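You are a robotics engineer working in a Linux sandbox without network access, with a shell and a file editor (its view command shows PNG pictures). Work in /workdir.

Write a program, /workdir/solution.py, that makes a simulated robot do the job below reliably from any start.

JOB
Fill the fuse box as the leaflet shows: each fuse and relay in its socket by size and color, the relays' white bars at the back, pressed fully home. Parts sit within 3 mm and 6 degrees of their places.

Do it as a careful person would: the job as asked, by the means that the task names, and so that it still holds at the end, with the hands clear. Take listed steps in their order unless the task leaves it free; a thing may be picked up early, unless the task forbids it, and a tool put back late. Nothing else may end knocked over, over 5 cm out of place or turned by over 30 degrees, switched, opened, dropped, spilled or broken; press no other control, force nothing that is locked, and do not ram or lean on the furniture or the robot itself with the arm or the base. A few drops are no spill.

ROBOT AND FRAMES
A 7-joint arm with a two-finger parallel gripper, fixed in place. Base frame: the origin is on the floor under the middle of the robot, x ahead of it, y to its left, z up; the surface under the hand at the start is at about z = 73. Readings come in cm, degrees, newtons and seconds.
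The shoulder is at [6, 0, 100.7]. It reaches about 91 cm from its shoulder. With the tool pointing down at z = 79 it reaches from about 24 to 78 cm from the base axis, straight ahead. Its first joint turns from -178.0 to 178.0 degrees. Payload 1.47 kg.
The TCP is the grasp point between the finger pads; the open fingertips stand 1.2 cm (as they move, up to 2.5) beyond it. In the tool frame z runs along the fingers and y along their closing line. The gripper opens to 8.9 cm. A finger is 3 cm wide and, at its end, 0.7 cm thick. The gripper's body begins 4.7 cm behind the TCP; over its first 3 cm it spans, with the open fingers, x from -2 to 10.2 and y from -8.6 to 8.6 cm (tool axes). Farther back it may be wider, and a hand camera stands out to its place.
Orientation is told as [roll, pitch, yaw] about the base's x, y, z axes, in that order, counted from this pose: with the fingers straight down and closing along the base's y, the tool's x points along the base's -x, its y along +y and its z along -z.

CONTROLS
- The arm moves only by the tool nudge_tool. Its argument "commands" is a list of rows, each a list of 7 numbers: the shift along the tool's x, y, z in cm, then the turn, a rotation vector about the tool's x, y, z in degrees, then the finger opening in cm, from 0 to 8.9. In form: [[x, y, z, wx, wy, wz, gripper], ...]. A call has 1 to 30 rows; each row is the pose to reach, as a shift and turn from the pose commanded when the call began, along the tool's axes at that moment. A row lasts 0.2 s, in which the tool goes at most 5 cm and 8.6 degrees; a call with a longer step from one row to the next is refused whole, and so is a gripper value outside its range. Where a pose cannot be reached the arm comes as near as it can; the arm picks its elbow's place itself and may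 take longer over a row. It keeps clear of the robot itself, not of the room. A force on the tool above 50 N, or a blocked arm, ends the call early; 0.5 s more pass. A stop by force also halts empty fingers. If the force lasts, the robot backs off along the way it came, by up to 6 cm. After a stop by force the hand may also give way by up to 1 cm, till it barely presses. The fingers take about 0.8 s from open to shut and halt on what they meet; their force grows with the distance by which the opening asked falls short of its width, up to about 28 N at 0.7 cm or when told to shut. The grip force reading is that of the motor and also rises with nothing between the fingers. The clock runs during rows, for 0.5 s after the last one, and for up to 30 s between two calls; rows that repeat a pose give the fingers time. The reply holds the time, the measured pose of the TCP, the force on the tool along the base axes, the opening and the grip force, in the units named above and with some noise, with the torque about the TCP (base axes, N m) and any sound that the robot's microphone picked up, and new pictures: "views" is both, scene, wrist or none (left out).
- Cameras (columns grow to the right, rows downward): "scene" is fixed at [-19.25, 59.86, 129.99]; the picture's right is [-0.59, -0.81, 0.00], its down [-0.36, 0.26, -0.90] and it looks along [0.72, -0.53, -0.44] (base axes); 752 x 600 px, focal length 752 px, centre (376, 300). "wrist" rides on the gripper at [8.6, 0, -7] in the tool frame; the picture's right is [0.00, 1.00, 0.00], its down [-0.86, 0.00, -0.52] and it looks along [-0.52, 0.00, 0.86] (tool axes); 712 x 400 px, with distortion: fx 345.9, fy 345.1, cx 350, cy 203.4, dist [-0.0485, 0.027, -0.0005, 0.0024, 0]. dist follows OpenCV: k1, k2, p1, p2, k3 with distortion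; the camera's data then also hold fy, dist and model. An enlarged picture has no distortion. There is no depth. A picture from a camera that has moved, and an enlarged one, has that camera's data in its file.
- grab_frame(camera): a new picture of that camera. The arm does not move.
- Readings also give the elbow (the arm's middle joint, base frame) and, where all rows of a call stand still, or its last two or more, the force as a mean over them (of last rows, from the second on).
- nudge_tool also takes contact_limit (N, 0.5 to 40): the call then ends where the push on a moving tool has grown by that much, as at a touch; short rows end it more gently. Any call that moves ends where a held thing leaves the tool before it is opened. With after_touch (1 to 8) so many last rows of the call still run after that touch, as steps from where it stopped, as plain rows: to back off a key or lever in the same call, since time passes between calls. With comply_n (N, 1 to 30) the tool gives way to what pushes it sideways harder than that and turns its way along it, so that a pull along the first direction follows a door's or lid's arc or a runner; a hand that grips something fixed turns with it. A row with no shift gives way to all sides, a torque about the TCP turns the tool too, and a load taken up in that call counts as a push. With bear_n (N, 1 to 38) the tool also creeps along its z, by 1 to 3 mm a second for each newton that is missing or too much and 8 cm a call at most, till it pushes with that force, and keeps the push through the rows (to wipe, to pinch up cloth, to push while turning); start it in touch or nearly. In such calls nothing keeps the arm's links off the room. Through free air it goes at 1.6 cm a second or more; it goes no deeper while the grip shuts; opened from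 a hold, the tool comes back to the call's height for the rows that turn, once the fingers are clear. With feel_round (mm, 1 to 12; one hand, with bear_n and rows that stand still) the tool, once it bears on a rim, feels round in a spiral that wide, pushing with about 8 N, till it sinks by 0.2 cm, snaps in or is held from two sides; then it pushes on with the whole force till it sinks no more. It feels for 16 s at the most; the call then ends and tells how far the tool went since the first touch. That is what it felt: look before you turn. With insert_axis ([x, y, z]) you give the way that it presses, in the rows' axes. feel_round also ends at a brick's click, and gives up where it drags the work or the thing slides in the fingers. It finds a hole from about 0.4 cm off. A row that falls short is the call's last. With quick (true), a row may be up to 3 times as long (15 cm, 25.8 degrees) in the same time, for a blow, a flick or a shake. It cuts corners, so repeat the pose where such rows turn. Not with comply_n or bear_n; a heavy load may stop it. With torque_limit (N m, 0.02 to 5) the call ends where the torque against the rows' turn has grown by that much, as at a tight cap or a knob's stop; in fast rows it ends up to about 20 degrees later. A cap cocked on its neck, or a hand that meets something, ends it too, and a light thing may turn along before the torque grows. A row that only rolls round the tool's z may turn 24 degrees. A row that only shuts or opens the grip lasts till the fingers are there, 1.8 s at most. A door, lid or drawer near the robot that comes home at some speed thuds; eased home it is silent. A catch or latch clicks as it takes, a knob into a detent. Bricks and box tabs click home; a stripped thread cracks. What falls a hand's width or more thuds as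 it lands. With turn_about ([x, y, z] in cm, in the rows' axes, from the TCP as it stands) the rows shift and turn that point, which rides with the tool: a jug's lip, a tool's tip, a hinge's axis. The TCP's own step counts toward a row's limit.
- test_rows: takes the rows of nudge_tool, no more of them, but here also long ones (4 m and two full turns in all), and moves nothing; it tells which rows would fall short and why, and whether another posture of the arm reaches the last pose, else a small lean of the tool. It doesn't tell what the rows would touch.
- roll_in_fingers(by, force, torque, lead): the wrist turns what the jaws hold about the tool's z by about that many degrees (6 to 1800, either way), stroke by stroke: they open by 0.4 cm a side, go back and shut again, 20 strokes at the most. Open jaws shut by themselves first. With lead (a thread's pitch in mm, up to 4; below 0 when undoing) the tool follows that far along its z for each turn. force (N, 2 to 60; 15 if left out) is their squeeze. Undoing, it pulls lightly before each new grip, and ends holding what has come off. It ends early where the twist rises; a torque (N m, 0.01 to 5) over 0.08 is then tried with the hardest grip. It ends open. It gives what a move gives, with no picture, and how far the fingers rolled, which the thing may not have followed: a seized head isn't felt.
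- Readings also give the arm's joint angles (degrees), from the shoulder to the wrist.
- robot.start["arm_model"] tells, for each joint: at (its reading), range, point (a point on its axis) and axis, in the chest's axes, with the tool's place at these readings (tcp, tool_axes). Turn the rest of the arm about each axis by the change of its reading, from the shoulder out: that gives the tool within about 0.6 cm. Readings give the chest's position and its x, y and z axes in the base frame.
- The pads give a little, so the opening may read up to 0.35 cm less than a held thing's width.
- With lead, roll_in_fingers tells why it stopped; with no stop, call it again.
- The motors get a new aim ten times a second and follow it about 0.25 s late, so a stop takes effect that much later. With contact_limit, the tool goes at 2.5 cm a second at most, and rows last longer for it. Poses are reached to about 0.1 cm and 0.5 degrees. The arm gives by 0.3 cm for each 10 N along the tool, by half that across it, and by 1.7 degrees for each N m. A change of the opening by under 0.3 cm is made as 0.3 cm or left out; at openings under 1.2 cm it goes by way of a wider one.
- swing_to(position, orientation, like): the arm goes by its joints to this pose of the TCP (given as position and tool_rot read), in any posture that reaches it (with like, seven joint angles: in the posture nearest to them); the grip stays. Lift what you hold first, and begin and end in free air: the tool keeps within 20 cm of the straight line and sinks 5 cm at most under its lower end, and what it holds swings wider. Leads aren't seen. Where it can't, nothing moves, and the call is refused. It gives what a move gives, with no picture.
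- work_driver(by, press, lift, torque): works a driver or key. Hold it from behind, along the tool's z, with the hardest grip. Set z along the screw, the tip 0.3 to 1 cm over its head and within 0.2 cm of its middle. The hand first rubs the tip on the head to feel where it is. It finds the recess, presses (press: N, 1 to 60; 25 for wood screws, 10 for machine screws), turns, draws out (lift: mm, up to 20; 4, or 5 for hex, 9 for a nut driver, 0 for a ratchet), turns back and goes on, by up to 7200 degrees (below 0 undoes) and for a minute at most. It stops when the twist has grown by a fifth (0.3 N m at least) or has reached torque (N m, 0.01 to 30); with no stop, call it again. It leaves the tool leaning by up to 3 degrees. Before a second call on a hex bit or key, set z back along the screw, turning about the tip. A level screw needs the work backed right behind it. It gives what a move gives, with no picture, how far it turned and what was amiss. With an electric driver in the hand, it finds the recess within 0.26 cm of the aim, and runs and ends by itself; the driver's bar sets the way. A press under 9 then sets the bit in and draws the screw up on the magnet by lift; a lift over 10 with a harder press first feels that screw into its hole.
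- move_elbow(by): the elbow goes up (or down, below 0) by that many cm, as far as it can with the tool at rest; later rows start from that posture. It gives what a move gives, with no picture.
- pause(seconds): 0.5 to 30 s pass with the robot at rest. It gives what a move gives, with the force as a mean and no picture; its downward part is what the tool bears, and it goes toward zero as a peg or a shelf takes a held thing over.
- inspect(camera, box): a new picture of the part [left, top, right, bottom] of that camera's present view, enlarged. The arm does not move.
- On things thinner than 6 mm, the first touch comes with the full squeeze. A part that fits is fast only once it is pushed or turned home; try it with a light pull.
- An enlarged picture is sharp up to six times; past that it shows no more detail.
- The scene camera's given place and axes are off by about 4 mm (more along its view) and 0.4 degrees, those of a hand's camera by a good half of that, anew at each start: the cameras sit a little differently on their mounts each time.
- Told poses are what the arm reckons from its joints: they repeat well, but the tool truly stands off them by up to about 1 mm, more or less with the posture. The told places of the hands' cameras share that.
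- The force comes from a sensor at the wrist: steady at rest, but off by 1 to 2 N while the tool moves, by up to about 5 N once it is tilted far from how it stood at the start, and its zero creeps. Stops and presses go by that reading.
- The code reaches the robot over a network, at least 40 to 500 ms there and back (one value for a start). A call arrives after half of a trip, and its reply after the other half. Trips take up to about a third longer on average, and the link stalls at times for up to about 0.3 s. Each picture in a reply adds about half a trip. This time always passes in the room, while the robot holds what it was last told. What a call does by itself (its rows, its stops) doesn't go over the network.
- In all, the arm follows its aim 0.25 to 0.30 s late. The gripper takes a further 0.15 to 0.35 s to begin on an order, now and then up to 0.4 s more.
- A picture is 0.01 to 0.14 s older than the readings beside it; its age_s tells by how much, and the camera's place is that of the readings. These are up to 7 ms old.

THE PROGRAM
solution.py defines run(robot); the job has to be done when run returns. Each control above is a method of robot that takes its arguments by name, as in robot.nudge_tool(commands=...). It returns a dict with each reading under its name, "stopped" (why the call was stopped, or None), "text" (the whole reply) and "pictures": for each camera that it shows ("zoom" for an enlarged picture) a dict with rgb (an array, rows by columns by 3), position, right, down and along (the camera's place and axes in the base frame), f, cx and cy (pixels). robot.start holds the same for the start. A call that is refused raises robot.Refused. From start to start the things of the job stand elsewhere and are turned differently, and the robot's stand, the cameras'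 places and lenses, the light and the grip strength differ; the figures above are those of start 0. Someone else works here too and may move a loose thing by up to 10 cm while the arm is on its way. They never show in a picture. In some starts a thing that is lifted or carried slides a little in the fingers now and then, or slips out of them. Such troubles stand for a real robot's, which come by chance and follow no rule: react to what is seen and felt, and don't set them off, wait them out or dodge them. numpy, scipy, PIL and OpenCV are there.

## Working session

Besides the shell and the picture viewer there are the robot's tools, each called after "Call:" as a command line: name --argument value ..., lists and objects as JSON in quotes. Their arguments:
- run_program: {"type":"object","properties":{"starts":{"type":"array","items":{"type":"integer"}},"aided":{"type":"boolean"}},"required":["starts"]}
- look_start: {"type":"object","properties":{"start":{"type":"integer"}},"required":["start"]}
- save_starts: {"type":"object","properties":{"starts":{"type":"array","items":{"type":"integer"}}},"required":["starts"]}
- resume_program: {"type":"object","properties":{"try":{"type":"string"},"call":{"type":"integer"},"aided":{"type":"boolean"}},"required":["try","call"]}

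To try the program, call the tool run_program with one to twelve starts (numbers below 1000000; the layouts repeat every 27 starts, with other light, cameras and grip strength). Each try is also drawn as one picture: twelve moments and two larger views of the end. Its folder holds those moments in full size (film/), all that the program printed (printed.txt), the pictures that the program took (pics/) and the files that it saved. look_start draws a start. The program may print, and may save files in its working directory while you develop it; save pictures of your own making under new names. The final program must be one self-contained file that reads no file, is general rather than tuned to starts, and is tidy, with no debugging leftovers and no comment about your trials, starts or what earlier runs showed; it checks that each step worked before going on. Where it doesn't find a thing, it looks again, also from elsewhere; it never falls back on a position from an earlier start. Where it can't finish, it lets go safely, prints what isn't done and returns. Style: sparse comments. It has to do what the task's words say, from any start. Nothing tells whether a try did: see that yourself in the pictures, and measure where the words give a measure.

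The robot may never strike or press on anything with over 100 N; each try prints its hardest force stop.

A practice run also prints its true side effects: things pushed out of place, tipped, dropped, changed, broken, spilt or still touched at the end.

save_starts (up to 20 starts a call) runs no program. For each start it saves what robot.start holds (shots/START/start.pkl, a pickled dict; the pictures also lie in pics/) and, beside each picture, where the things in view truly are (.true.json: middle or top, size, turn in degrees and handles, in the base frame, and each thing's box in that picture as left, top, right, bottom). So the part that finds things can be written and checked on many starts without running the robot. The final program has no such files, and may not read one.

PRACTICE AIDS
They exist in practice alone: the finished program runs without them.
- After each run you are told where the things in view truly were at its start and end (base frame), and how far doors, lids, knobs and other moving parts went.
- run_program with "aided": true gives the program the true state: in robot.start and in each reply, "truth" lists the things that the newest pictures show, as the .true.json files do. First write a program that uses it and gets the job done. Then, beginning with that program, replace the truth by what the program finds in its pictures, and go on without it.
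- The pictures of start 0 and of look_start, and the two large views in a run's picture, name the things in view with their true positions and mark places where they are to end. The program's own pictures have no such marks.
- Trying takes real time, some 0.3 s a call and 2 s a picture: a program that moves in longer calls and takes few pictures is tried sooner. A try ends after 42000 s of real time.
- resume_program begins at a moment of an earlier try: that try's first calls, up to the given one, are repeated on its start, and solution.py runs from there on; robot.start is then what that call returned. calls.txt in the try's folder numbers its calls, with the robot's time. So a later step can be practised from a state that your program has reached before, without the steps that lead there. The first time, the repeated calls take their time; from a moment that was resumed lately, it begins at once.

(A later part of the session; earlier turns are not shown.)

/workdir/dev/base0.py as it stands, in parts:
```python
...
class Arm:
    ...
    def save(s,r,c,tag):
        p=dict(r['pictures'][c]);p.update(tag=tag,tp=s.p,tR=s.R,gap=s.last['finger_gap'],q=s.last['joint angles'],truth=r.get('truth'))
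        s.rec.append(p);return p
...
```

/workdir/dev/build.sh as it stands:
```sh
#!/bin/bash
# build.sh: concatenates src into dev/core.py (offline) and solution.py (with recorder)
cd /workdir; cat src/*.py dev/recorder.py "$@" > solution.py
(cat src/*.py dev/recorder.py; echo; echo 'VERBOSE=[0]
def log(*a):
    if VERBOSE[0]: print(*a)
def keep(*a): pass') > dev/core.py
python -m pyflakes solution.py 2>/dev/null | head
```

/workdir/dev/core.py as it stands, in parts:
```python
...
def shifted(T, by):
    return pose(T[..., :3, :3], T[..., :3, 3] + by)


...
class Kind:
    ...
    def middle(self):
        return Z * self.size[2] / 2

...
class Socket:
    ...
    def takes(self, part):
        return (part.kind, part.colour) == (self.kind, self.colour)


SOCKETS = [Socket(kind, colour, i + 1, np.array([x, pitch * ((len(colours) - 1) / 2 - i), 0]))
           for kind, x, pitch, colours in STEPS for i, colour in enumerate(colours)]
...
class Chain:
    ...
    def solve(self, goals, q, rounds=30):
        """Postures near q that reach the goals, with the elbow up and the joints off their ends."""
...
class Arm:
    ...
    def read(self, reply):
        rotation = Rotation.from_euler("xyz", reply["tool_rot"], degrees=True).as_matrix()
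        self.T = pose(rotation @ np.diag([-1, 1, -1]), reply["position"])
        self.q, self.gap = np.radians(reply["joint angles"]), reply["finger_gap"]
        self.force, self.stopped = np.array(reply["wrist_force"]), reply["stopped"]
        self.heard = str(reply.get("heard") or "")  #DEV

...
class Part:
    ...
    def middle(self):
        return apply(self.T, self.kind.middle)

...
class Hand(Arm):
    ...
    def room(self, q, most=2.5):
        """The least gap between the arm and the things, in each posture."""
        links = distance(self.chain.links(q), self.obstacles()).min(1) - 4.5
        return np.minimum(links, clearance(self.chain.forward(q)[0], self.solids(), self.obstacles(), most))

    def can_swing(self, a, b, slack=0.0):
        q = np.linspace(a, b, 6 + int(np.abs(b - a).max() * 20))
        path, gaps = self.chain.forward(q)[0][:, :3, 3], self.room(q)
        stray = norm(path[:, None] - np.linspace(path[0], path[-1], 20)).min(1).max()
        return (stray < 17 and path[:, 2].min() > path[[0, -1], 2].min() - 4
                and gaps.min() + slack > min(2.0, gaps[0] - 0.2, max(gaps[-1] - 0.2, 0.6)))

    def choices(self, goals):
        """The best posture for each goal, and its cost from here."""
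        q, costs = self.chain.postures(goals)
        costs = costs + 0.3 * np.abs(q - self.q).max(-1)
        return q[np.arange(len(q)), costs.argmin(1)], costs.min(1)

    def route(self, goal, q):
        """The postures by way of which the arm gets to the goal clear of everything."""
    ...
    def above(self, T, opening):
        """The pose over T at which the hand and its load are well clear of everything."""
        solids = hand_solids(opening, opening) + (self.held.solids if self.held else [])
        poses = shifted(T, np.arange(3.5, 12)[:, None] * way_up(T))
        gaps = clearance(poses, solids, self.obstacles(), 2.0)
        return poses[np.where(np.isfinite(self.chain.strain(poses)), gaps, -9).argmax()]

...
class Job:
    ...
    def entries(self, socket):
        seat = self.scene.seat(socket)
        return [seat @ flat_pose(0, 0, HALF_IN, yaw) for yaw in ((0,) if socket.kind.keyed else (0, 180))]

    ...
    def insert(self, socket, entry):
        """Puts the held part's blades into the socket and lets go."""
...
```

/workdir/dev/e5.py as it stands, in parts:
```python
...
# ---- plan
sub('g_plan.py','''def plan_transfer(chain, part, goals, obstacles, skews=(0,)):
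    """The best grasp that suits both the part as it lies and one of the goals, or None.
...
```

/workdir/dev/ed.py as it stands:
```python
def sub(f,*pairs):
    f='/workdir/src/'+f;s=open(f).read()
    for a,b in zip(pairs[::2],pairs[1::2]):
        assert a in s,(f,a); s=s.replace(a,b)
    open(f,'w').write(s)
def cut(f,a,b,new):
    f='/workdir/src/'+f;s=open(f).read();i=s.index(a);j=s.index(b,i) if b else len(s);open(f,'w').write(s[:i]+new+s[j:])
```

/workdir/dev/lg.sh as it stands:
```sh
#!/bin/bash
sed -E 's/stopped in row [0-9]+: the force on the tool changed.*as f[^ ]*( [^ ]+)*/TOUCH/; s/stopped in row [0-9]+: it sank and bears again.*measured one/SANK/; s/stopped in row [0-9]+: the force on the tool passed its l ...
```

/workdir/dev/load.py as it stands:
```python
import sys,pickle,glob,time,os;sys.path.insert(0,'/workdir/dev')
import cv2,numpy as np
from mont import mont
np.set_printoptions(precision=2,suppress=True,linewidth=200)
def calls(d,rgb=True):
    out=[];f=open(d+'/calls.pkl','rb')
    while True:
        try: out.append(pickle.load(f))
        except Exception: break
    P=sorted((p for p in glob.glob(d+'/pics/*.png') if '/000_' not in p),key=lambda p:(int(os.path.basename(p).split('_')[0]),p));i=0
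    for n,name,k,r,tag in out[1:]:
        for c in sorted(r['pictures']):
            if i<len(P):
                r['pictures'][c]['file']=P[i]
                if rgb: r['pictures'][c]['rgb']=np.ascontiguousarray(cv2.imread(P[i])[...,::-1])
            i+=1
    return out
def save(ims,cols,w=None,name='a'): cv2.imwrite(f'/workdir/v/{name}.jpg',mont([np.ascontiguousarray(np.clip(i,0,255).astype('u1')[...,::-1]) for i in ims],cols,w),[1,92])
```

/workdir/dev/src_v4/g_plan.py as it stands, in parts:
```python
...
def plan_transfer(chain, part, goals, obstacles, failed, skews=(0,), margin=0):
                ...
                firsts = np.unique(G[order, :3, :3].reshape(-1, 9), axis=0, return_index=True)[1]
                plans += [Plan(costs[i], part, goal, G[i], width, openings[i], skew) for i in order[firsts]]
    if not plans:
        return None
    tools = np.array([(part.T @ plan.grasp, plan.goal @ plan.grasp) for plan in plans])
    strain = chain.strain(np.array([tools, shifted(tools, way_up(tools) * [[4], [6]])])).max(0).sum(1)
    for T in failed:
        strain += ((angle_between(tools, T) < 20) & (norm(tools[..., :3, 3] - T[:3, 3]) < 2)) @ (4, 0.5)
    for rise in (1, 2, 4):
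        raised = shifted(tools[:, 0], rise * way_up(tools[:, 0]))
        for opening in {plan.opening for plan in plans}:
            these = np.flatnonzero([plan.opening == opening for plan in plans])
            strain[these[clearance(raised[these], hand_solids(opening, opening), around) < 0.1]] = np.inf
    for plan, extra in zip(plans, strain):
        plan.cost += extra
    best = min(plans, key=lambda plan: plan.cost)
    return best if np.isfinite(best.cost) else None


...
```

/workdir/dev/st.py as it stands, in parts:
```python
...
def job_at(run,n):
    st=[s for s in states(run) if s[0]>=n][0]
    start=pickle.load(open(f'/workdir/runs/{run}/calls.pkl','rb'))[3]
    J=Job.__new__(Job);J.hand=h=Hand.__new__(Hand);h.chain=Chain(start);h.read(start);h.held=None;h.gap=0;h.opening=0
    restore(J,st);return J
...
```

```bash
cd /workdir/dev; cat > nw.py <<'E'
from st import *
run='028_start114';C=calls('/workdir/runs/'+run,False)
J=job_at(run,872);h=J.hand;h.read(C[872][3]);J.failed=[];s=J.scene
so=SOCKETS[4];p=[p for p in s.parts if so.takes(p) and p.middle[0]>77][0]
plan=J.plan(p,J.entries(so));goal=h.above(p.T@plan.grasp,plan.opening)
(q,),c=h.choices(goal[None]);print(h.position,np.degrees(h.q),goal[:3,3],np.degrees(q),c,h.room(np.array([h.q,q]),9))
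ends,post=np.array([h.T,goal]),np.array([h.q,q])
for rise, back in ((4, 0), (9, 0), (9, 0.12), (16, 0), (16, 0.2), (24, 0.1), (24, 0.3)):
    away = shifted(ends, Z * rise - back * ends[:, :3, 3] * (1, 1, 0));(a,b),ok=h.chain.solve(away,post)
    print(rise,back,ok,h.room(np.array([a,b]),9),h.can_swing(h.q,a),h.can_swing(b,q),h.room(np.linspace(b,q,6),9),h.room(np.linspace(a,b,9),9))
print(h.route(goal,q))
E
python nw.py 2>&1 | tail -14; cd ..; dev/lg.sh 028_start132 140 | grep -v -E "settle|posture" | grep -B9 -A3 -E "TROUBLE.*(way down|levered)"
```

```text
Traceback (most recent call last):
  File "/workdir/dev/nw.py", line 5, in <module>
    plan=J.plan(p,J.entries(so));goal=h.above(p.T@plan.grasp,plan.opening)
                                                  ^^^^^^^^^^
AttributeError: 'NoneType' object has no attribute 'grasp'
 load -0.1
TROUBLE 894 the part slipped out of the fingers 
leaflet 1.4464958139186368 [81.28 0.39 73.01] -2.514735149062431
 survey 943 6 6 11 [array([63.4 , 28.39]), array([ 58.17, -27.75])]
 seen [57.51 12.5 74.31] 3 green cartridge fuse [57.01 12.46 74.5 ] [ 0.41 -0.91 -0. ] 0.95 36
SOCKET cartridge fuse 6 (green) call 955 time (1656, 311, 319)
 pick 955 green cartridge fuse [57.01 12.46 74.5 ] cost 3.9 width 1.7 open 2.9 skew 0 lean 24 -> 0
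 hover [ 0.01 -0.01 -0.01] 0.5 0.93 7.5
 stop [ 0.89 -0.02 1.91] [-0.8 0.2 1.2]
TROUBLE 963 the hand met something on its way down 
leaflet 1.4399199518022376 [81.28 0.39 73.01] -2.514735149062431
 survey 1008 6 6 13 [array([ 58.28, -27.67]), array([63.4 , 28.49])]
 seen [57.26 12. 74.31] 3 green cartridge fuse [57.02 12.43 74.49] [-0.41 0.91 -0. ] 0.95 35
--
 load 3.6
 stroke [0. 0.82 0.78] [-0.8 -2.9 2.9] [0.85, -0.11, 0.0] 3.11 None
 load 3.2
 stroke [0.16 0.83 0.89] [-1.4 -4.6 4.3] [0.99, 0.01, 0.02] 3.11 None
 load 4.1
 stroke [0.04 0.89 0.83] [-1.2 -3.4 4.4] [1.08, -0.05, 0.02] 3.04 None
 load 3.9
 stroke [0.01 0.93 0.53] [-0.6 -1.4 0.1] [0.42, -0.05, -0.04] 2.92 None
 load 2.9
TROUBLE 1139 the part could not be levered out of its tray 
leaflet 1.4374072017448594 [81.28 0.48 73.01] -2.771829672434894
 survey 1190 4 4 14 [array([63.4 , 28.47]), array([ 58.31, -27.5 ])]
 seen [ 52.75 -24.24 75.61] 2 orange maxi fuse [ 53.01 -24.29 75.9 ] [-0. 0.01 1. ] 0.95 21
```

```bash
cd /workdir/dev; sed -i 's/plan=J.plan(p,J.entries(so))/plan=[c for c in J.clearings(p) if abs(c.cost-3.3)<.15][0]/' nw.py; python nw.py 2>&1 | tail -14; cd ..; dev/lg.sh 028_start132 140 | grep -v -E "settle|posture" | sed -n '/SOCKET maxi fuse 1/,/SOCKET maxi fuse 2/p' | tr '\n' '|' | sed 's/| load/ load/g' | tr '|' '\n'; grep -h "END leaf" runs/028_*/log.txt | sed -E 's/array//g; s/ +/ /g'
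```

```text
4 0 [ True  True] [ 7.5  -0.78] True True [-0.78 -0.36  0.05  0.45  0.84  1.  ] [ 7.5   5.73  3.5   1.46 -0.37 -0.31 -2.45 -1.5  -0.78]
9 0 [ True  True] [ 9.   -1.89] True False [-1.89 -2.33 -1.38 -0.45  0.42  1.  ] [ 9.    8.21  5.96  3.91  2.09  0.5  -0.82 -1.85 -1.89]
9 0.12 [ True  True] [9.   5.55] True False [ 5.55  2.52 -0.07 -1.96 -0.79  1.  ] [9.   9.   9.   9.   9.   9.   7.91 6.68 5.55]
16 0 [ True False] [9.   3.59] True False [ 3.59  0.47 -2.03 -1.87 -0.23  1.  ] [9.   9.   9.   7.9  6.58 5.64 3.81 3.4  3.59]
16 0.2 [ True  True] [9. 9.] True False [ 9.    9.    4.8   0.44 -2.03  1.  ] [9. 9. 9. 9. 9. 9. 9. 9. 9.]
24 0.1 [ True  True] [9. 9.] True False [ 9.    8.33  3.28 -0.34 -1.9   1.  ] [9. 9. 9. 9. 9. 9. 9. 9. 9.]
24 0.3 [ True  True] [9. 9.] True False [ 9.    9.    9.    4.46 -1.14  1.  ] [9. 9. 9. 9. 9. 9. 9. 9. 9.]
Traceback (most recent call last):
  File "/workdir/dev/nw.py", line 11, in <module>
    print(h.route(goal,q))
          ~~~~~~~^^^^^^^^
  File "/workdir/dev/core.py", line 1283, in route
    raise Trouble("no clear way leads there")
core.Trouble: no clear way leads there
SOCKET maxi fuse 1 (orange) call 1082 time (1844, 349, 319)
 pick 1082 orange maxi fuse [ 50.61 -34.61 76.01] cost 1.5 width 0.9 open 2.1 skew 0 lean 0 -> 0
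 hover [0.02 0.01 0.01] 0.6 0.9 10.8
 gap 0.92 [-0.8 -0.1 0.8] load 4.3
 pry 1093 [ 50.61 -34.61 76.01] 2.9 -1
 stroke [0.06 0.89 0.86] [-0.2 -3.6 3.4] [0.8, 0.01, -0.01] 3.11 None load 3.6
 stroke [0. 0.82 0.78] [-0.8 -2.9 2.9] [0.85, -0.11, 0.0] 3.11 None load 3.2
 stroke [0.16 0.83 0.89] [-1.4 -4.6 4.3] [0.99, 0.01, 0.02] 3.11 None load 4.1
 stroke [0.04 0.89 0.83] [-1.2 -3.4 4.4] [1.08, -0.05, 0.02] 3.04 None load 3.9
 stroke [0.01 0.93 0.53] [-0.6 -1.4 0.1] [0.42, -0.05, -0.04] 2.92 None load 2.9
TROUBLE 1139 the part could not be levered out of its tray 
leaflet 1.4374072017448594 [81.28 0.48 73.01] -2.771829672434894
 survey 1190 4 4 14 [array([63.4 , 28.47]), array([ 58.31, -27.5 ])]
 seen [ 52.75 -24.24 75.61] 2 orange maxi fuse [ 53.01 -24.29 75.9 ] [-0. 0.01 1. ] 0.95 21
 seen [ 53.74 -34.5 75.61] 3 orange maxi fuse [ 53.68 -34.65 75.24] [-0. 1. -0.] 0.94 47
SOCKET maxi fuse 1 (orange) call 1201 time (2060, 369, 319)
 pick 1201 orange maxi fuse [ 53.01 -24.29 75.9 ] cost 1.5 width 0.9 open 2.1 skew 0 lean 0 -> 0
 hover [ 0.02 -0.01 0.01] 0.2 0.87 11.7
 gap 0.88 [0. 0. 1.] load 0.2
 box error [-0.02 -0. -0.03] 5 0.002
 held [ 0.01 0.01 -0. ] [0.29 0.1 0.09] 0.97 2.4 
 held [-0.01 0. -0.02] [-1.6 0.21 -0.53] 0.88 7.4 
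 over 1218 [-0.01 -0.02 0.17] [-0.21 0.08 -0.01] [-0.3 -0.3 0. ] None 
 down 1219 [ 0.07 0.03 -0.34] [-0.21 0.18 -0.01] [0.9 0.4 0.5] TOUCH 
 touch [ 0.07 -0.02 0.76] [-0.3 0.1 0.3]
 press 1228 [ 0.11 -0.06 0.4 ] [-2.3 -0.8 13.1] None
 press 1229 [ 0.11 -0.13 -0.06] [-1.4 -1. 20.5] snap None
SOCKET maxi fuse 2 (yellow) call 1230 time (2100, 372, 319)
END leaflet [76.33 9.21] -16.3 first [76.38 9.49] -16.4 trays [([58.48, 33.48]), ([ 58.49, -23.49])] first [([ 58.44, -23.41]), ([58.29, 33.5 ])]
END leaflet [77.23 -5.32] 8.4 first [77.04 -5.51] 7.1 trays [([ 58.34, -28.49]), ([58.35, 28.48])] first [([58.39, 28.49]), ([ 58.34, -28.51])]
END leaflet [80.98 6.66] -4.8 first [80.11 6.72] -4.3 trays [([ 58.39, -33.53]), ([58.53, 23.44])] first [([58.36, 23.45]), ([ 58.43, -33.55])]
END leaflet [80.12 -4.82] -3.7 first [80.28 -4.64] -4.1 trays [([ 58.57, -33.52]), ([66.45, 22.22])] first [([ 58.51, -33.53]), ([66.4 , 22.22])]
END leaflet [81.04 -0.05] -2.1 first [81.2 0.05] -2.4 trays [([63.4 , 28.42]), ([ 58.39, -27.5 ])] first [([ 58.17, -27.72]), ([63.4 , 28.49])]
```

```bash
cd /workdir; python - <<'E'
import sys;sys.path.insert(0,'dev')
from ed import *
sub('g_plan.py','    for rise in (1, 2, 4):','    for rise, cost in ((1, np.inf), (2, np.inf), (4, np.inf), (10, 2)):',
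'around) < 0.1]] = np.inf','around) < 0.1]] += cost')
E
dev/build.sh; cd dev; cat > around.py <<'E'
from st import *
run,which=sys.argv[1],int(sys.argv[2])
P=sorted(glob.glob(f'/workdir/runs/{run}/pics/*.png'),key=lambda p:int(os.path.basename(p).split('_')[0]))
s=''.join('w' if 'wrist' in p else 'z' for p in P)
import re
M=list(re.finditer('w{12,}',s));print([(os.path.basename(P[m.start()]),len(m.group())) for m in M])
m=M[which];sel=P[m.start()-int(sys.argv[3]):m.start()]+[P[m.start()+7]]+P[m.end():m.end()+int(sys.argv[4])]
ims=[]
for p in sel:
    im=np.ascontiguousarray(cv2.imread(p)[...,::-1]);cv2.putText(im,os.path.basename(p),(4,26),0,1,(255,0,0),2);ims.append(im)
save(ims,4,420)
E
python around.py 027_start117 1 5 6
```

```text
[('000_wrist.png', 24), ('561_wrist.png', 14), ('941_wrist.png', 14)]
```

View /workdir/v/a.jpg

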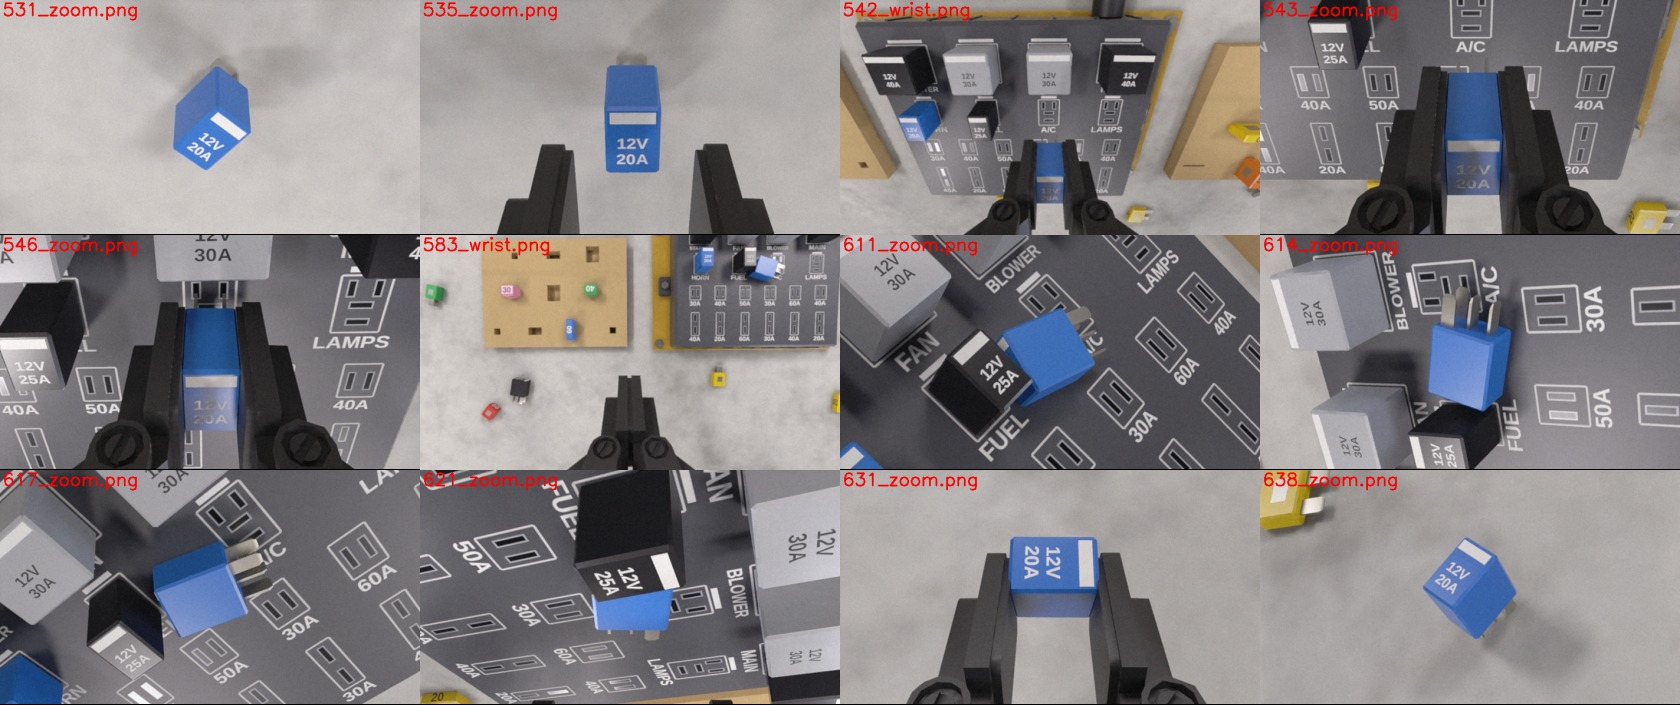

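```bash
cd /workdir; ls; ls dev src; cat dev/build.sh; cat dev/final.sh; wc -l src/*.py; free -m; df -h /workdir | tail -1
```

```text
dev
pics
runs
shots
solution.py
src
start0
v
dev:
around.py
base0.py
build.sh
c0.npy
cal0.py
chaos.py
col.pkl
collect.py
colour_test.py
core.py
e1.py
e2.py
e3.py
e4.py
e5.py
e6.py
e7.py
e8.py
ed.py
ends.py
final.sh
final_v4.py
head.py
kin0.py
lg.sh
lint.py
load.py
mem.py
mont.py
moves.py
nw.py
ov.py
ph.py
pl.py
pv.py
recorder.py
replay.py
sess.py
show.py
sp.py
src_v1
src_v2
src_v3
src_v4
st.py
stats1.py
stuck1.py
sw.py
sw2.py
sw3.py
t1.py
t10.py
t11.py
t12.py
t13.py
t14.py
t15.py
t16.py
t17.py
t18.py
t19.py
t2.py
t20.py
t21.py
t22.py
t23.py
t24.py
t25.py
t26.py
t27.py
t28.py
t29.py
t3.py
t30.py
t31.py
t32.py
t33.py
t34.py
t35.py
t36.py
t4.py
t5.py
t6.py
t7.py
t8.py
t9.py
tb.py
tb2.py
x_sw.py

src:
a_geom.py
b_things.py
c_arm.py
d_view.py
e_fit.py
f_scene.py
g_plan.py
h_hand.py
i_job.py
#!/bin/bash
# build.sh: concatenates src into dev/core.py (offline) and solution.py (with recorder)
cd /workdir; cat src/*.py dev/recorder.py "$@" > solution.py
(cat src/*.py dev/recorder.py; echo; echo 'VERBOSE=[0]
def log(*a):
    if VERBOSE[0]: print(*a)
def keep(*a): pass') > dev/core.py
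python -m pyflakes solution.py 2>/dev/null | head
#!/bin/bash
cd /workdir; cat src/*.py | grep -v '#DEV$' > solution.py; python -m pyflakes solution.py; wc -l solution.py
  166 src/a_geom.py
  110 src/b_things.py
  193 src/c_arm.py
  168 src/d_view.py
  215 src/e_fit.py
  241 src/f_scene.py
  142 src/g_plan.py
  154 src/h_hand.py
  461 src/i_job.py
 1850 total
               total        used        free      shared  buff/cache   available
Mem:            3984         373        3135          13         720        3611
Swap:              0           0           0
/dev/vda        252G  5.2G   76G   7% /
```

```bash
cd /workdir; cat src/h_hand.py src/g_plan.py
```

```text
# ---------------------------------------------------------------- moving about

class Hand(Arm):
    """The arm among the things of a scene, with what it holds."""

    def __init__(self, robot):
        super().__init__(robot)
        self.scene = None
        self.held = None  # a Part, told in the tool's frame

    def solids(self):
        return hand_solids(self.gap, self.gap) + (self.held.solids if self.held else [])

    def obstacles(self):
        """What to keep clear of, with an allowance for things that lie about unseen."""
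        return [slab(self.scene.table + 1.2)] + self.scene.solids() if self.scene else [slab(TABLE_GUESS + 12)]

    def room(self, q, most=2.5):
        """The least gap between the arm and the things, in each posture."""
        links = distance(self.chain.links(q), self.obstacles()).min(1) - 4.5
        return np.minimum(links, clearance(self.chain.forward(q)[0], self.solids(), self.obstacles(), most))

    def can_swing(self, a, b, slack=0.0):
        q = np.linspace(a, b, 6 + int(np.abs(b - a).max() * 20))
        path, gaps = self.chain.forward(q)[0][:, :3, 3], self.room(q)
        stray = norm(path[:, None] - np.linspace(path[0], path[-1], 20)).min(1).max()
        return (stray < 17 and path[:, 2].min() > path[[0, -1], 2].min() - 4
                and gaps.min() + slack > min(2.0, gaps[0] - 0.2, max(gaps[-1] - 0.2, 0.6)))

    def choices(self, goals):
        """The best posture for each goal, and its cost from here."""
        q, costs = self.chain.postures(goals)
        costs = costs + 0.3 * np.abs(q - self.q).max(-1)
        return q[np.arange(len(q)), costs.argmin(1)], costs.min(1)

    def route(self, goal, q):
        """The postures by way of which the arm gets to the goal clear of everything."""
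        ends, postures = np.array([self.T, goal]), np.array([self.q, q])
        if self.can_swing(*postures):
            return []
        for rise, back in ((4, 0), (9, 0), (9, 0.12), (16, 0), (16, 0.2), (24, 0.1), (24, 0.3)):
            away = shifted(ends, Z * rise - back * ends[:, :3, 3] * (1, 1, 0))
            a, b = self.chain.solve(away, postures)[0]
            for vias in ([a], [b], *(list(np.linspace(a, b, count)) for count in (2, 3, 5, 9))):
                legs = zip([self.q] + vias, vias + [q])
                if self.room(np.array(vias)).min() > 2.2 and all(self.can_swing(*leg) for leg in legs):
                    return vias
        raise Trouble("no clear way leads there")

    def advance(self, q, goal=None, halvings=5):
        """Swings to a posture. A swing that is refused is halved, and a short one is taken as a line.
        One that bows out is halved too, since the robot might pick another way than the checked one."""
        goal = self.chain.forward(q[None])[0][0] if goal is None else goal
        clear, short = self.can_swing(self.q, q, 0.3), np.abs(q - self.q).max() < 0.3
        if not (clear and self.chain.bow(self.q, q) < 3 and self.swing(goal, q)):
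            if halvings and not short:
                self.advance((self.q + q) / 2, None, halvings - 1)
                self.advance(q, goal, halvings - 1)
            elif clear and short:
                log('   by line')  #DEV
                self.line(goal, contact_limit=8)
            else:
                raise Trouble("the way is not clear")
        if np.abs(self.q - q).max() > .35: log('   posture differs', np.degrees(q).round(), np.degrees(self.q).round())  #DEV
        if self.room(self.q[None])[0] < 1.5 or norm(self.force) > 5.5: log('   CLOSE', self.robot.n, self.position, self.room(self.q[None]), self.force)  #DEV
        self.check_hold()
        if self.stopped:
            raise Trouble(f"the arm was stopped: {self.stopped}")

    def travel(self, goal, q=None):
        if q is None:
            (q,), (cost,) = self.choices(goal[None])
            if not np.isfinite(cost):
                raise Trouble("a place is out of reach")
        for via in self.route(goal, q):
            self.advance(via)
        self.advance(q, goal)
        self.rest()

    def above(self, T, opening):
        """The pose over T at which the hand and its load are well clear of everything."""
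        solids = hand_solids(opening, opening) + (self.held.solids if self.held else [])
        poses = shifted(T, np.arange(3.5, 12)[:, None] * way_up(T))
        gaps = clearance(poses, solids, self.obstacles(), 2.0)
        return poses[np.where(np.isfinite(self.chain.strain(poses)), gaps, -9).argmax()]

    def rise(self):
        if clearance(self.T[None], self.solids(), self.obstacles(), 2.0)[0] < 1.9:
            self.line(self.above(self.T, self.gap), step=1.5)

    def check_hold(self):
        if self.held and self.gap < 0.5:
            self.held = None
            raise Trouble("the part slipped out of the fingers")

    def let_go(self):
        self.grip(self.gap + RELEASE)
        part, self.held = replace(self.held, T=self.T @ self.held.T), None
        return part

    def viewpoints(self, point, directions, reach, rolls=range(0, 360, 45)):
        """For each direction from the point, the best pose and posture to see it from, and a cost."""
        cameras = []
        for direction, roll in itertools.product(directions, rolls):
            right = unit(np.cross(X, direction))
            R = np.c_[right, np.cross(right, direction), -direction] @ turn(Z, -roll) @ turn(X, -8)
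            cameras.append(pose(R, point + reach * direction))
        tools = np.array(cameras) @ inv(self.mount)
        q, costs = self.choices(tools)
        costs[self.room(q) < 2.4] = np.inf
        best = costs.reshape(len(directions), -1).argmin(1) + len(rolls) * np.arange(len(directions))
        return tools[best], q[best], costs[best]

    def look_at(self, point, direction, reach, rolls=range(0, 360, 45)):
        """Brings the camera as nearly as it can to that side of the point."""
        directions = np.r_[[unit(direction)], SIDES]
        tools, q, costs = self.viewpoints(point, directions, reach, rolls)
        best = (costs + 8 * norm(directions - directions[0])).argmin()
        if not np.isfinite(costs[best]):
            raise Trouble("a place can't be looked at")
        self.travel(tools[best], q[best])

    def go_round(self, point, count=3, reach=22):
        """Brings the camera to several sides of the point, and yields at each."""
        tools, q, costs = self.viewpoints(point, SIDES, reach)
        eyes, blockers = point + reach * SIDES, self.scene.furniture
        costs += 2 * np.mean([hidden(eyes, np.tile(point + offset, (len(eyes), 1)), blockers)
                              for offset in (X, -X, Y, -Y)], 0) / 0.25
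        sets = np.array(list(itertools.combinations(range(len(SIDES)), count)))
        spread = norm(SIDES[sets] - np.roll(SIDES[sets], 1, 1)).min(1)
        chosen = [i for i in sets[(np.minimum(costs, 50)[sets].mean(1) - 5 * spread).argmin()] if costs[i] < 50]
        while chosen:
            i = min(chosen, key=lambda i: np.abs(q[i] - self.q).max())
            chosen.remove(i)
            self.travel(tools[i], q[i])
            yield

    def settle(self, goal, point, within):
        """Corrects the tool until a point of its frame is where the goal would put it."""
        for _ in range(5):
            miss = apply(goal, point) - apply(self.T, point)
            log('     settle', miss, angle_between(goal, self.T).round(2))  #DEV
            if norm(miss * (1, 1, 0.5)) < within and angle_between(goal, self.T) < 0.8:
                return
            if angle_between(goal, self.T) < 0.8:
                self.shift(0.8 * miss, settle=1)
            else:
                self.line(goal, settle=1)
            self.check_hold()


SIDES = np.array([Z] + [turn(Z, yaw) @ turn(Y, tilt) @ Z for tilt in (18, 35) for yaw in range(0, 360, 30)])


# ---------------------------------------------------------------- choosing a grasp

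RELEASE = 0.55  # how far the fingers open to let go
STROKE = 20  # how far the hand tilts to lever a part out


@dataclass
class Plan:
    """A way to take a part and bring it to a goal."""
    cost: float
    part: Part
    goal: np.ndarray
    grasp: np.ndarray  # the tool's pose in the part's frame
    width: float
    opening: float
    skew: float


@lru_cache(maxsize=None)
def grasps(kind, axis):
    """The grasps that close along one of a part's axes: their width, poses and weakness."""
    closing, half = np.eye(3)[axis], kind.body[1] - 0.1
    width, middle = kind.size[axis] + kind.pin * closing[2], kind.gripped_at(axis)
    face = grid(*[[0] if c else np.linspace(-0.95, 0.95, 20) for c in closing]) * half
    offsets = grid(np.arange(-2.1, 2.2, 0.3), [0], np.arange(-0.9, 2.0, 0.07))
    base, poses, weakness = np.c_[np.roll(closing, -1), closing, np.roll(closing, 1)], [], []
    for angle, flip in itertools.product(range(0, 360, 5), (0, 180)):
        R = turn(closing, angle) @ base @ turn(Z, flip)
        x, _, z = (face @ R).T
        pad = (np.abs(x - offsets[:, :1]) < 1.5) & (z < offsets[:, 2:])
        share, area = pad.mean(1), pad.mean(1) * 4 * half.prod() / half[axis]
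        aside = norm((pad @ face)[:, :2]) / np.maximum(pad.sum(1), 1)
        firm = share > 0.6 if axis == 2 else area > 0.35
        poses.append(pose(R, middle + (offsets[firm] - Z * fingertip(width)) @ R.T))
        weakness.append((2 / np.sqrt(area + 1e-6) + aside + 0.1 * np.abs(offsets[:, 0]) + 2 * closing[2])[firm])
    return width, np.concatenate(poses), np.concatenate(weakness)


def hand_solids(width, opening):
    return finger_solids(opening) + finger_solids(width)[:2] + PALM


def lean(T):
    """The tool's angle from pointing straight down."""
    return np.degrees(np.arccos(np.clip(-T[..., 2, 2], -1, 1)))


def way_up(T):
    """The steepest direction in which the fingers slide along what is between them."""
    return unit(Z - T[..., :3, 1] * T[..., 2:3, 1])


def crowding(poses, solids, obstacles, steepest):
    """A cost for the hand's nearness to things, infinite where it would touch them."""
    costs, upright = np.full(len(poses), np.inf), lean(poses) < steepest
    if upright.any():
        gaps = clearance(poses[upright], solids, near(poses[0, :3, 3], obstacles, 30), 0.6)
        costs[upright] = np.where(gaps > 0.12, 0.15 / np.maximum(gaps, 0.12), np.inf)
    return costs


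def plan_transfer(chain, part, goals, obstacles, failed, skews=(0,), margin=0):
    """The best grasp that suits both the part as it lies and one of the goals, or None.
    It shuns the tool's failed poses, and keeps a margin from the things round the part.
    A skewed grasp meets the part askew by so many degrees and turns it as the fingers shut."""
    plans, kind, around = [], part.kind, obstacles[:1] + grown(obstacles[1:], margin)
    for axis, skew in itertools.product(np.flatnonzero(np.abs(part.T[2, :3]) < 0.7), skews):
        width, G, weakness = grasps(kind, axis)
        R = turn(part.T[2, :3], skew)
        across = (corners(kind.solids) - kind.middle) @ R[:, axis]
        centred = kind.middle + R[:, axis] * (across.max() + across.min()) / 2
        G = pose(R, centred - R @ kind.gripped_at(axis)) @ G
        openings = np.ptp(across) + np.array([1.2, 0.6])
        taking = np.array([crowding(part.T @ G, hand_solids(width, o), around, 72) for o in openings])
        taking += [[0], [0.5]] + weakness + lean(part.T @ G) / 60 + bool(skew) * (2 + abs(skew) / 10)
        usable = np.isfinite(taking.min(0))
        G, openings, taking = G[usable], openings[taking.argmin(0)[usable]], taking.min(0)[usable]
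        for goal in goals:
            if abs(goal[2, axis]) < 0.1 and (not skew or goal[2, :3] @ part.T[2, :3] > 0.8):
                tools = goal @ G
                costs = taking + crowding(tools, hand_solids(width, width + RELEASE), obstacles, 62) + lean(tools) / 25
                order = np.argsort(costs)[:np.isfinite(costs).sum()]
                firsts = np.unique(G[order, :3, :3].reshape(-1, 9), axis=0, return_index=True)[1]
                plans += [Plan(costs[i], part, goal, G[i], width, openings[i], skew) for i in order[firsts]]
    if not plans:
        return None
    tools = np.array([(part.T @ plan.grasp, plan.goal @ plan.grasp) for plan in plans])
    strain = chain.strain(np.array([tools, shifted(tools, way_up(tools) * [[4], [6]])])).max(0).sum(1)
    for T in failed:
        strain += ((angle_between(tools, T) < 20) & (norm(tools[..., :3, 3] - T[:3, 3]) < 2)) @ (4, 0.5)
    for rise, cost in ((1, np.inf), (2, np.inf), (4, np.inf), (10, 2)):
        raised = shifted(tools[:, 0], rise * way_up(tools[:, 0]))
        for opening in {plan.opening for plan in plans}:
            these = np.flatnonzero([plan.opening == opening for plan in plans])
            strain[these[clearance(raised[these], hand_solids(opening, opening), around) < 0.1]] += cost
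    for plan, extra in zip(plans, strain):
        plan.cost += extra
    best = min(plans, key=lambda plan: plan.cost)
    return best if np.isfinite(best.cost) else None


def plan_drag(chain, part, obstacles):
    """A pose for the shut fingertips on a hemmed-in part, and the slide that gives it most room."""
    heights = corners(part.solids)[:, 2]
    walls = [s for s in near(part.middle, obstacles, 15) if corners([s])[:, 2].max() > heights.min() + 0.3]
    lengths = np.arange(1, 7, 0.5)
    slides = (turn(Z, np.arange(0, 360, 15)) @ X)[:, None] * lengths[:, None]
    gaps = clearance(shifted(part.T, slides.reshape(-1, 3)), part.kind.solids, walls, 2.5).reshape(-1, len(lengths))
    merit = gaps + 6 * np.minimum(np.minimum.accumulate(gaps, 1), 0) - 0.15 * lengths
    merit -= 0.3 * np.maximum(norm((part.middle + slides)[..., :2]) - 82, 0)
    top = np.r_[part.middle[:2], corners(part.solids[:1])[:, 2].max()]
    tools = np.array([pose(turn(Z, yaw) @ turn(Y, 180 + tilt), top) @ pose(position=(aside, 0, -fingertip(0)))
                      for yaw in range(0, 360, 15) for tilt, aside in ((0, 0), (0, -1), (0, 1), (25, 1.5), (55, 1.5))])
    strain = chain.strain(np.array([tools, shifted(tools, 4 * way_up(tools))])).max(0)
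    strain += 0.5 * norm((tools[:, :3, 3] - top)[:, :2]) + lean(tools) / 15
    for slide in slides.reshape(-1, 3)[np.argsort(-merit.ravel())[:60]]:
        costs = strain + sum(crowding(shifted(tools, by), hand_solids(0, 0), obstacles, 90)
                             for by in np.linspace(0, slide, 5))
        if np.isfinite(costs.min()):
            return tools[costs.argmin()], slide
    raise Trouble("the fingers find no room at the part")


def plan_pry(chain, part, tray, obstacles, failed):
    """An upright grasp with the fingertips on the tray, its width, and the side to tilt it to."""
    options, middle = [], apply(tray[0], Z * tray[1][2])
    foot = flat_pose(*part.middle[:2], middle[2] + 0.05, yaw_of(part.T))
    for yaw, side in itertools.product((90, 270, 0, 180), (-1, 1)):
        across = yaw % 180 == 0
        width = part.kind.size[across]
        tips = foot @ pose(turn(Z, yaw) @ turn(Y, 180) @ turn(X, (0, side * STROKE)), np.outer((0, 0.8), Z))
        tools = tips @ pose(position=-Z * fingertip(width))
        cost = crowding(shifted(tools, 0.3 * Z), hand_solids(width, width + 0.6), obstacles, 90) + chain.strain(tools)
        tried = sum(abs(T[:3, 1] @ tools[0, :3, 1]) > 0.9 and lean(T) < 5 for T in failed)
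        inward = side * tools[0, :3, 1] @ (middle - part.middle)
        options.append((cost.sum() + 4 * across + 6 * tried - 0.3 * inward, tools[0], width, side))
    cost, *best = min(options, key=lambda option: option[0])
    if not np.isfinite(cost):
        raise Trouble("the fingers find no room at the part")
    return best
```

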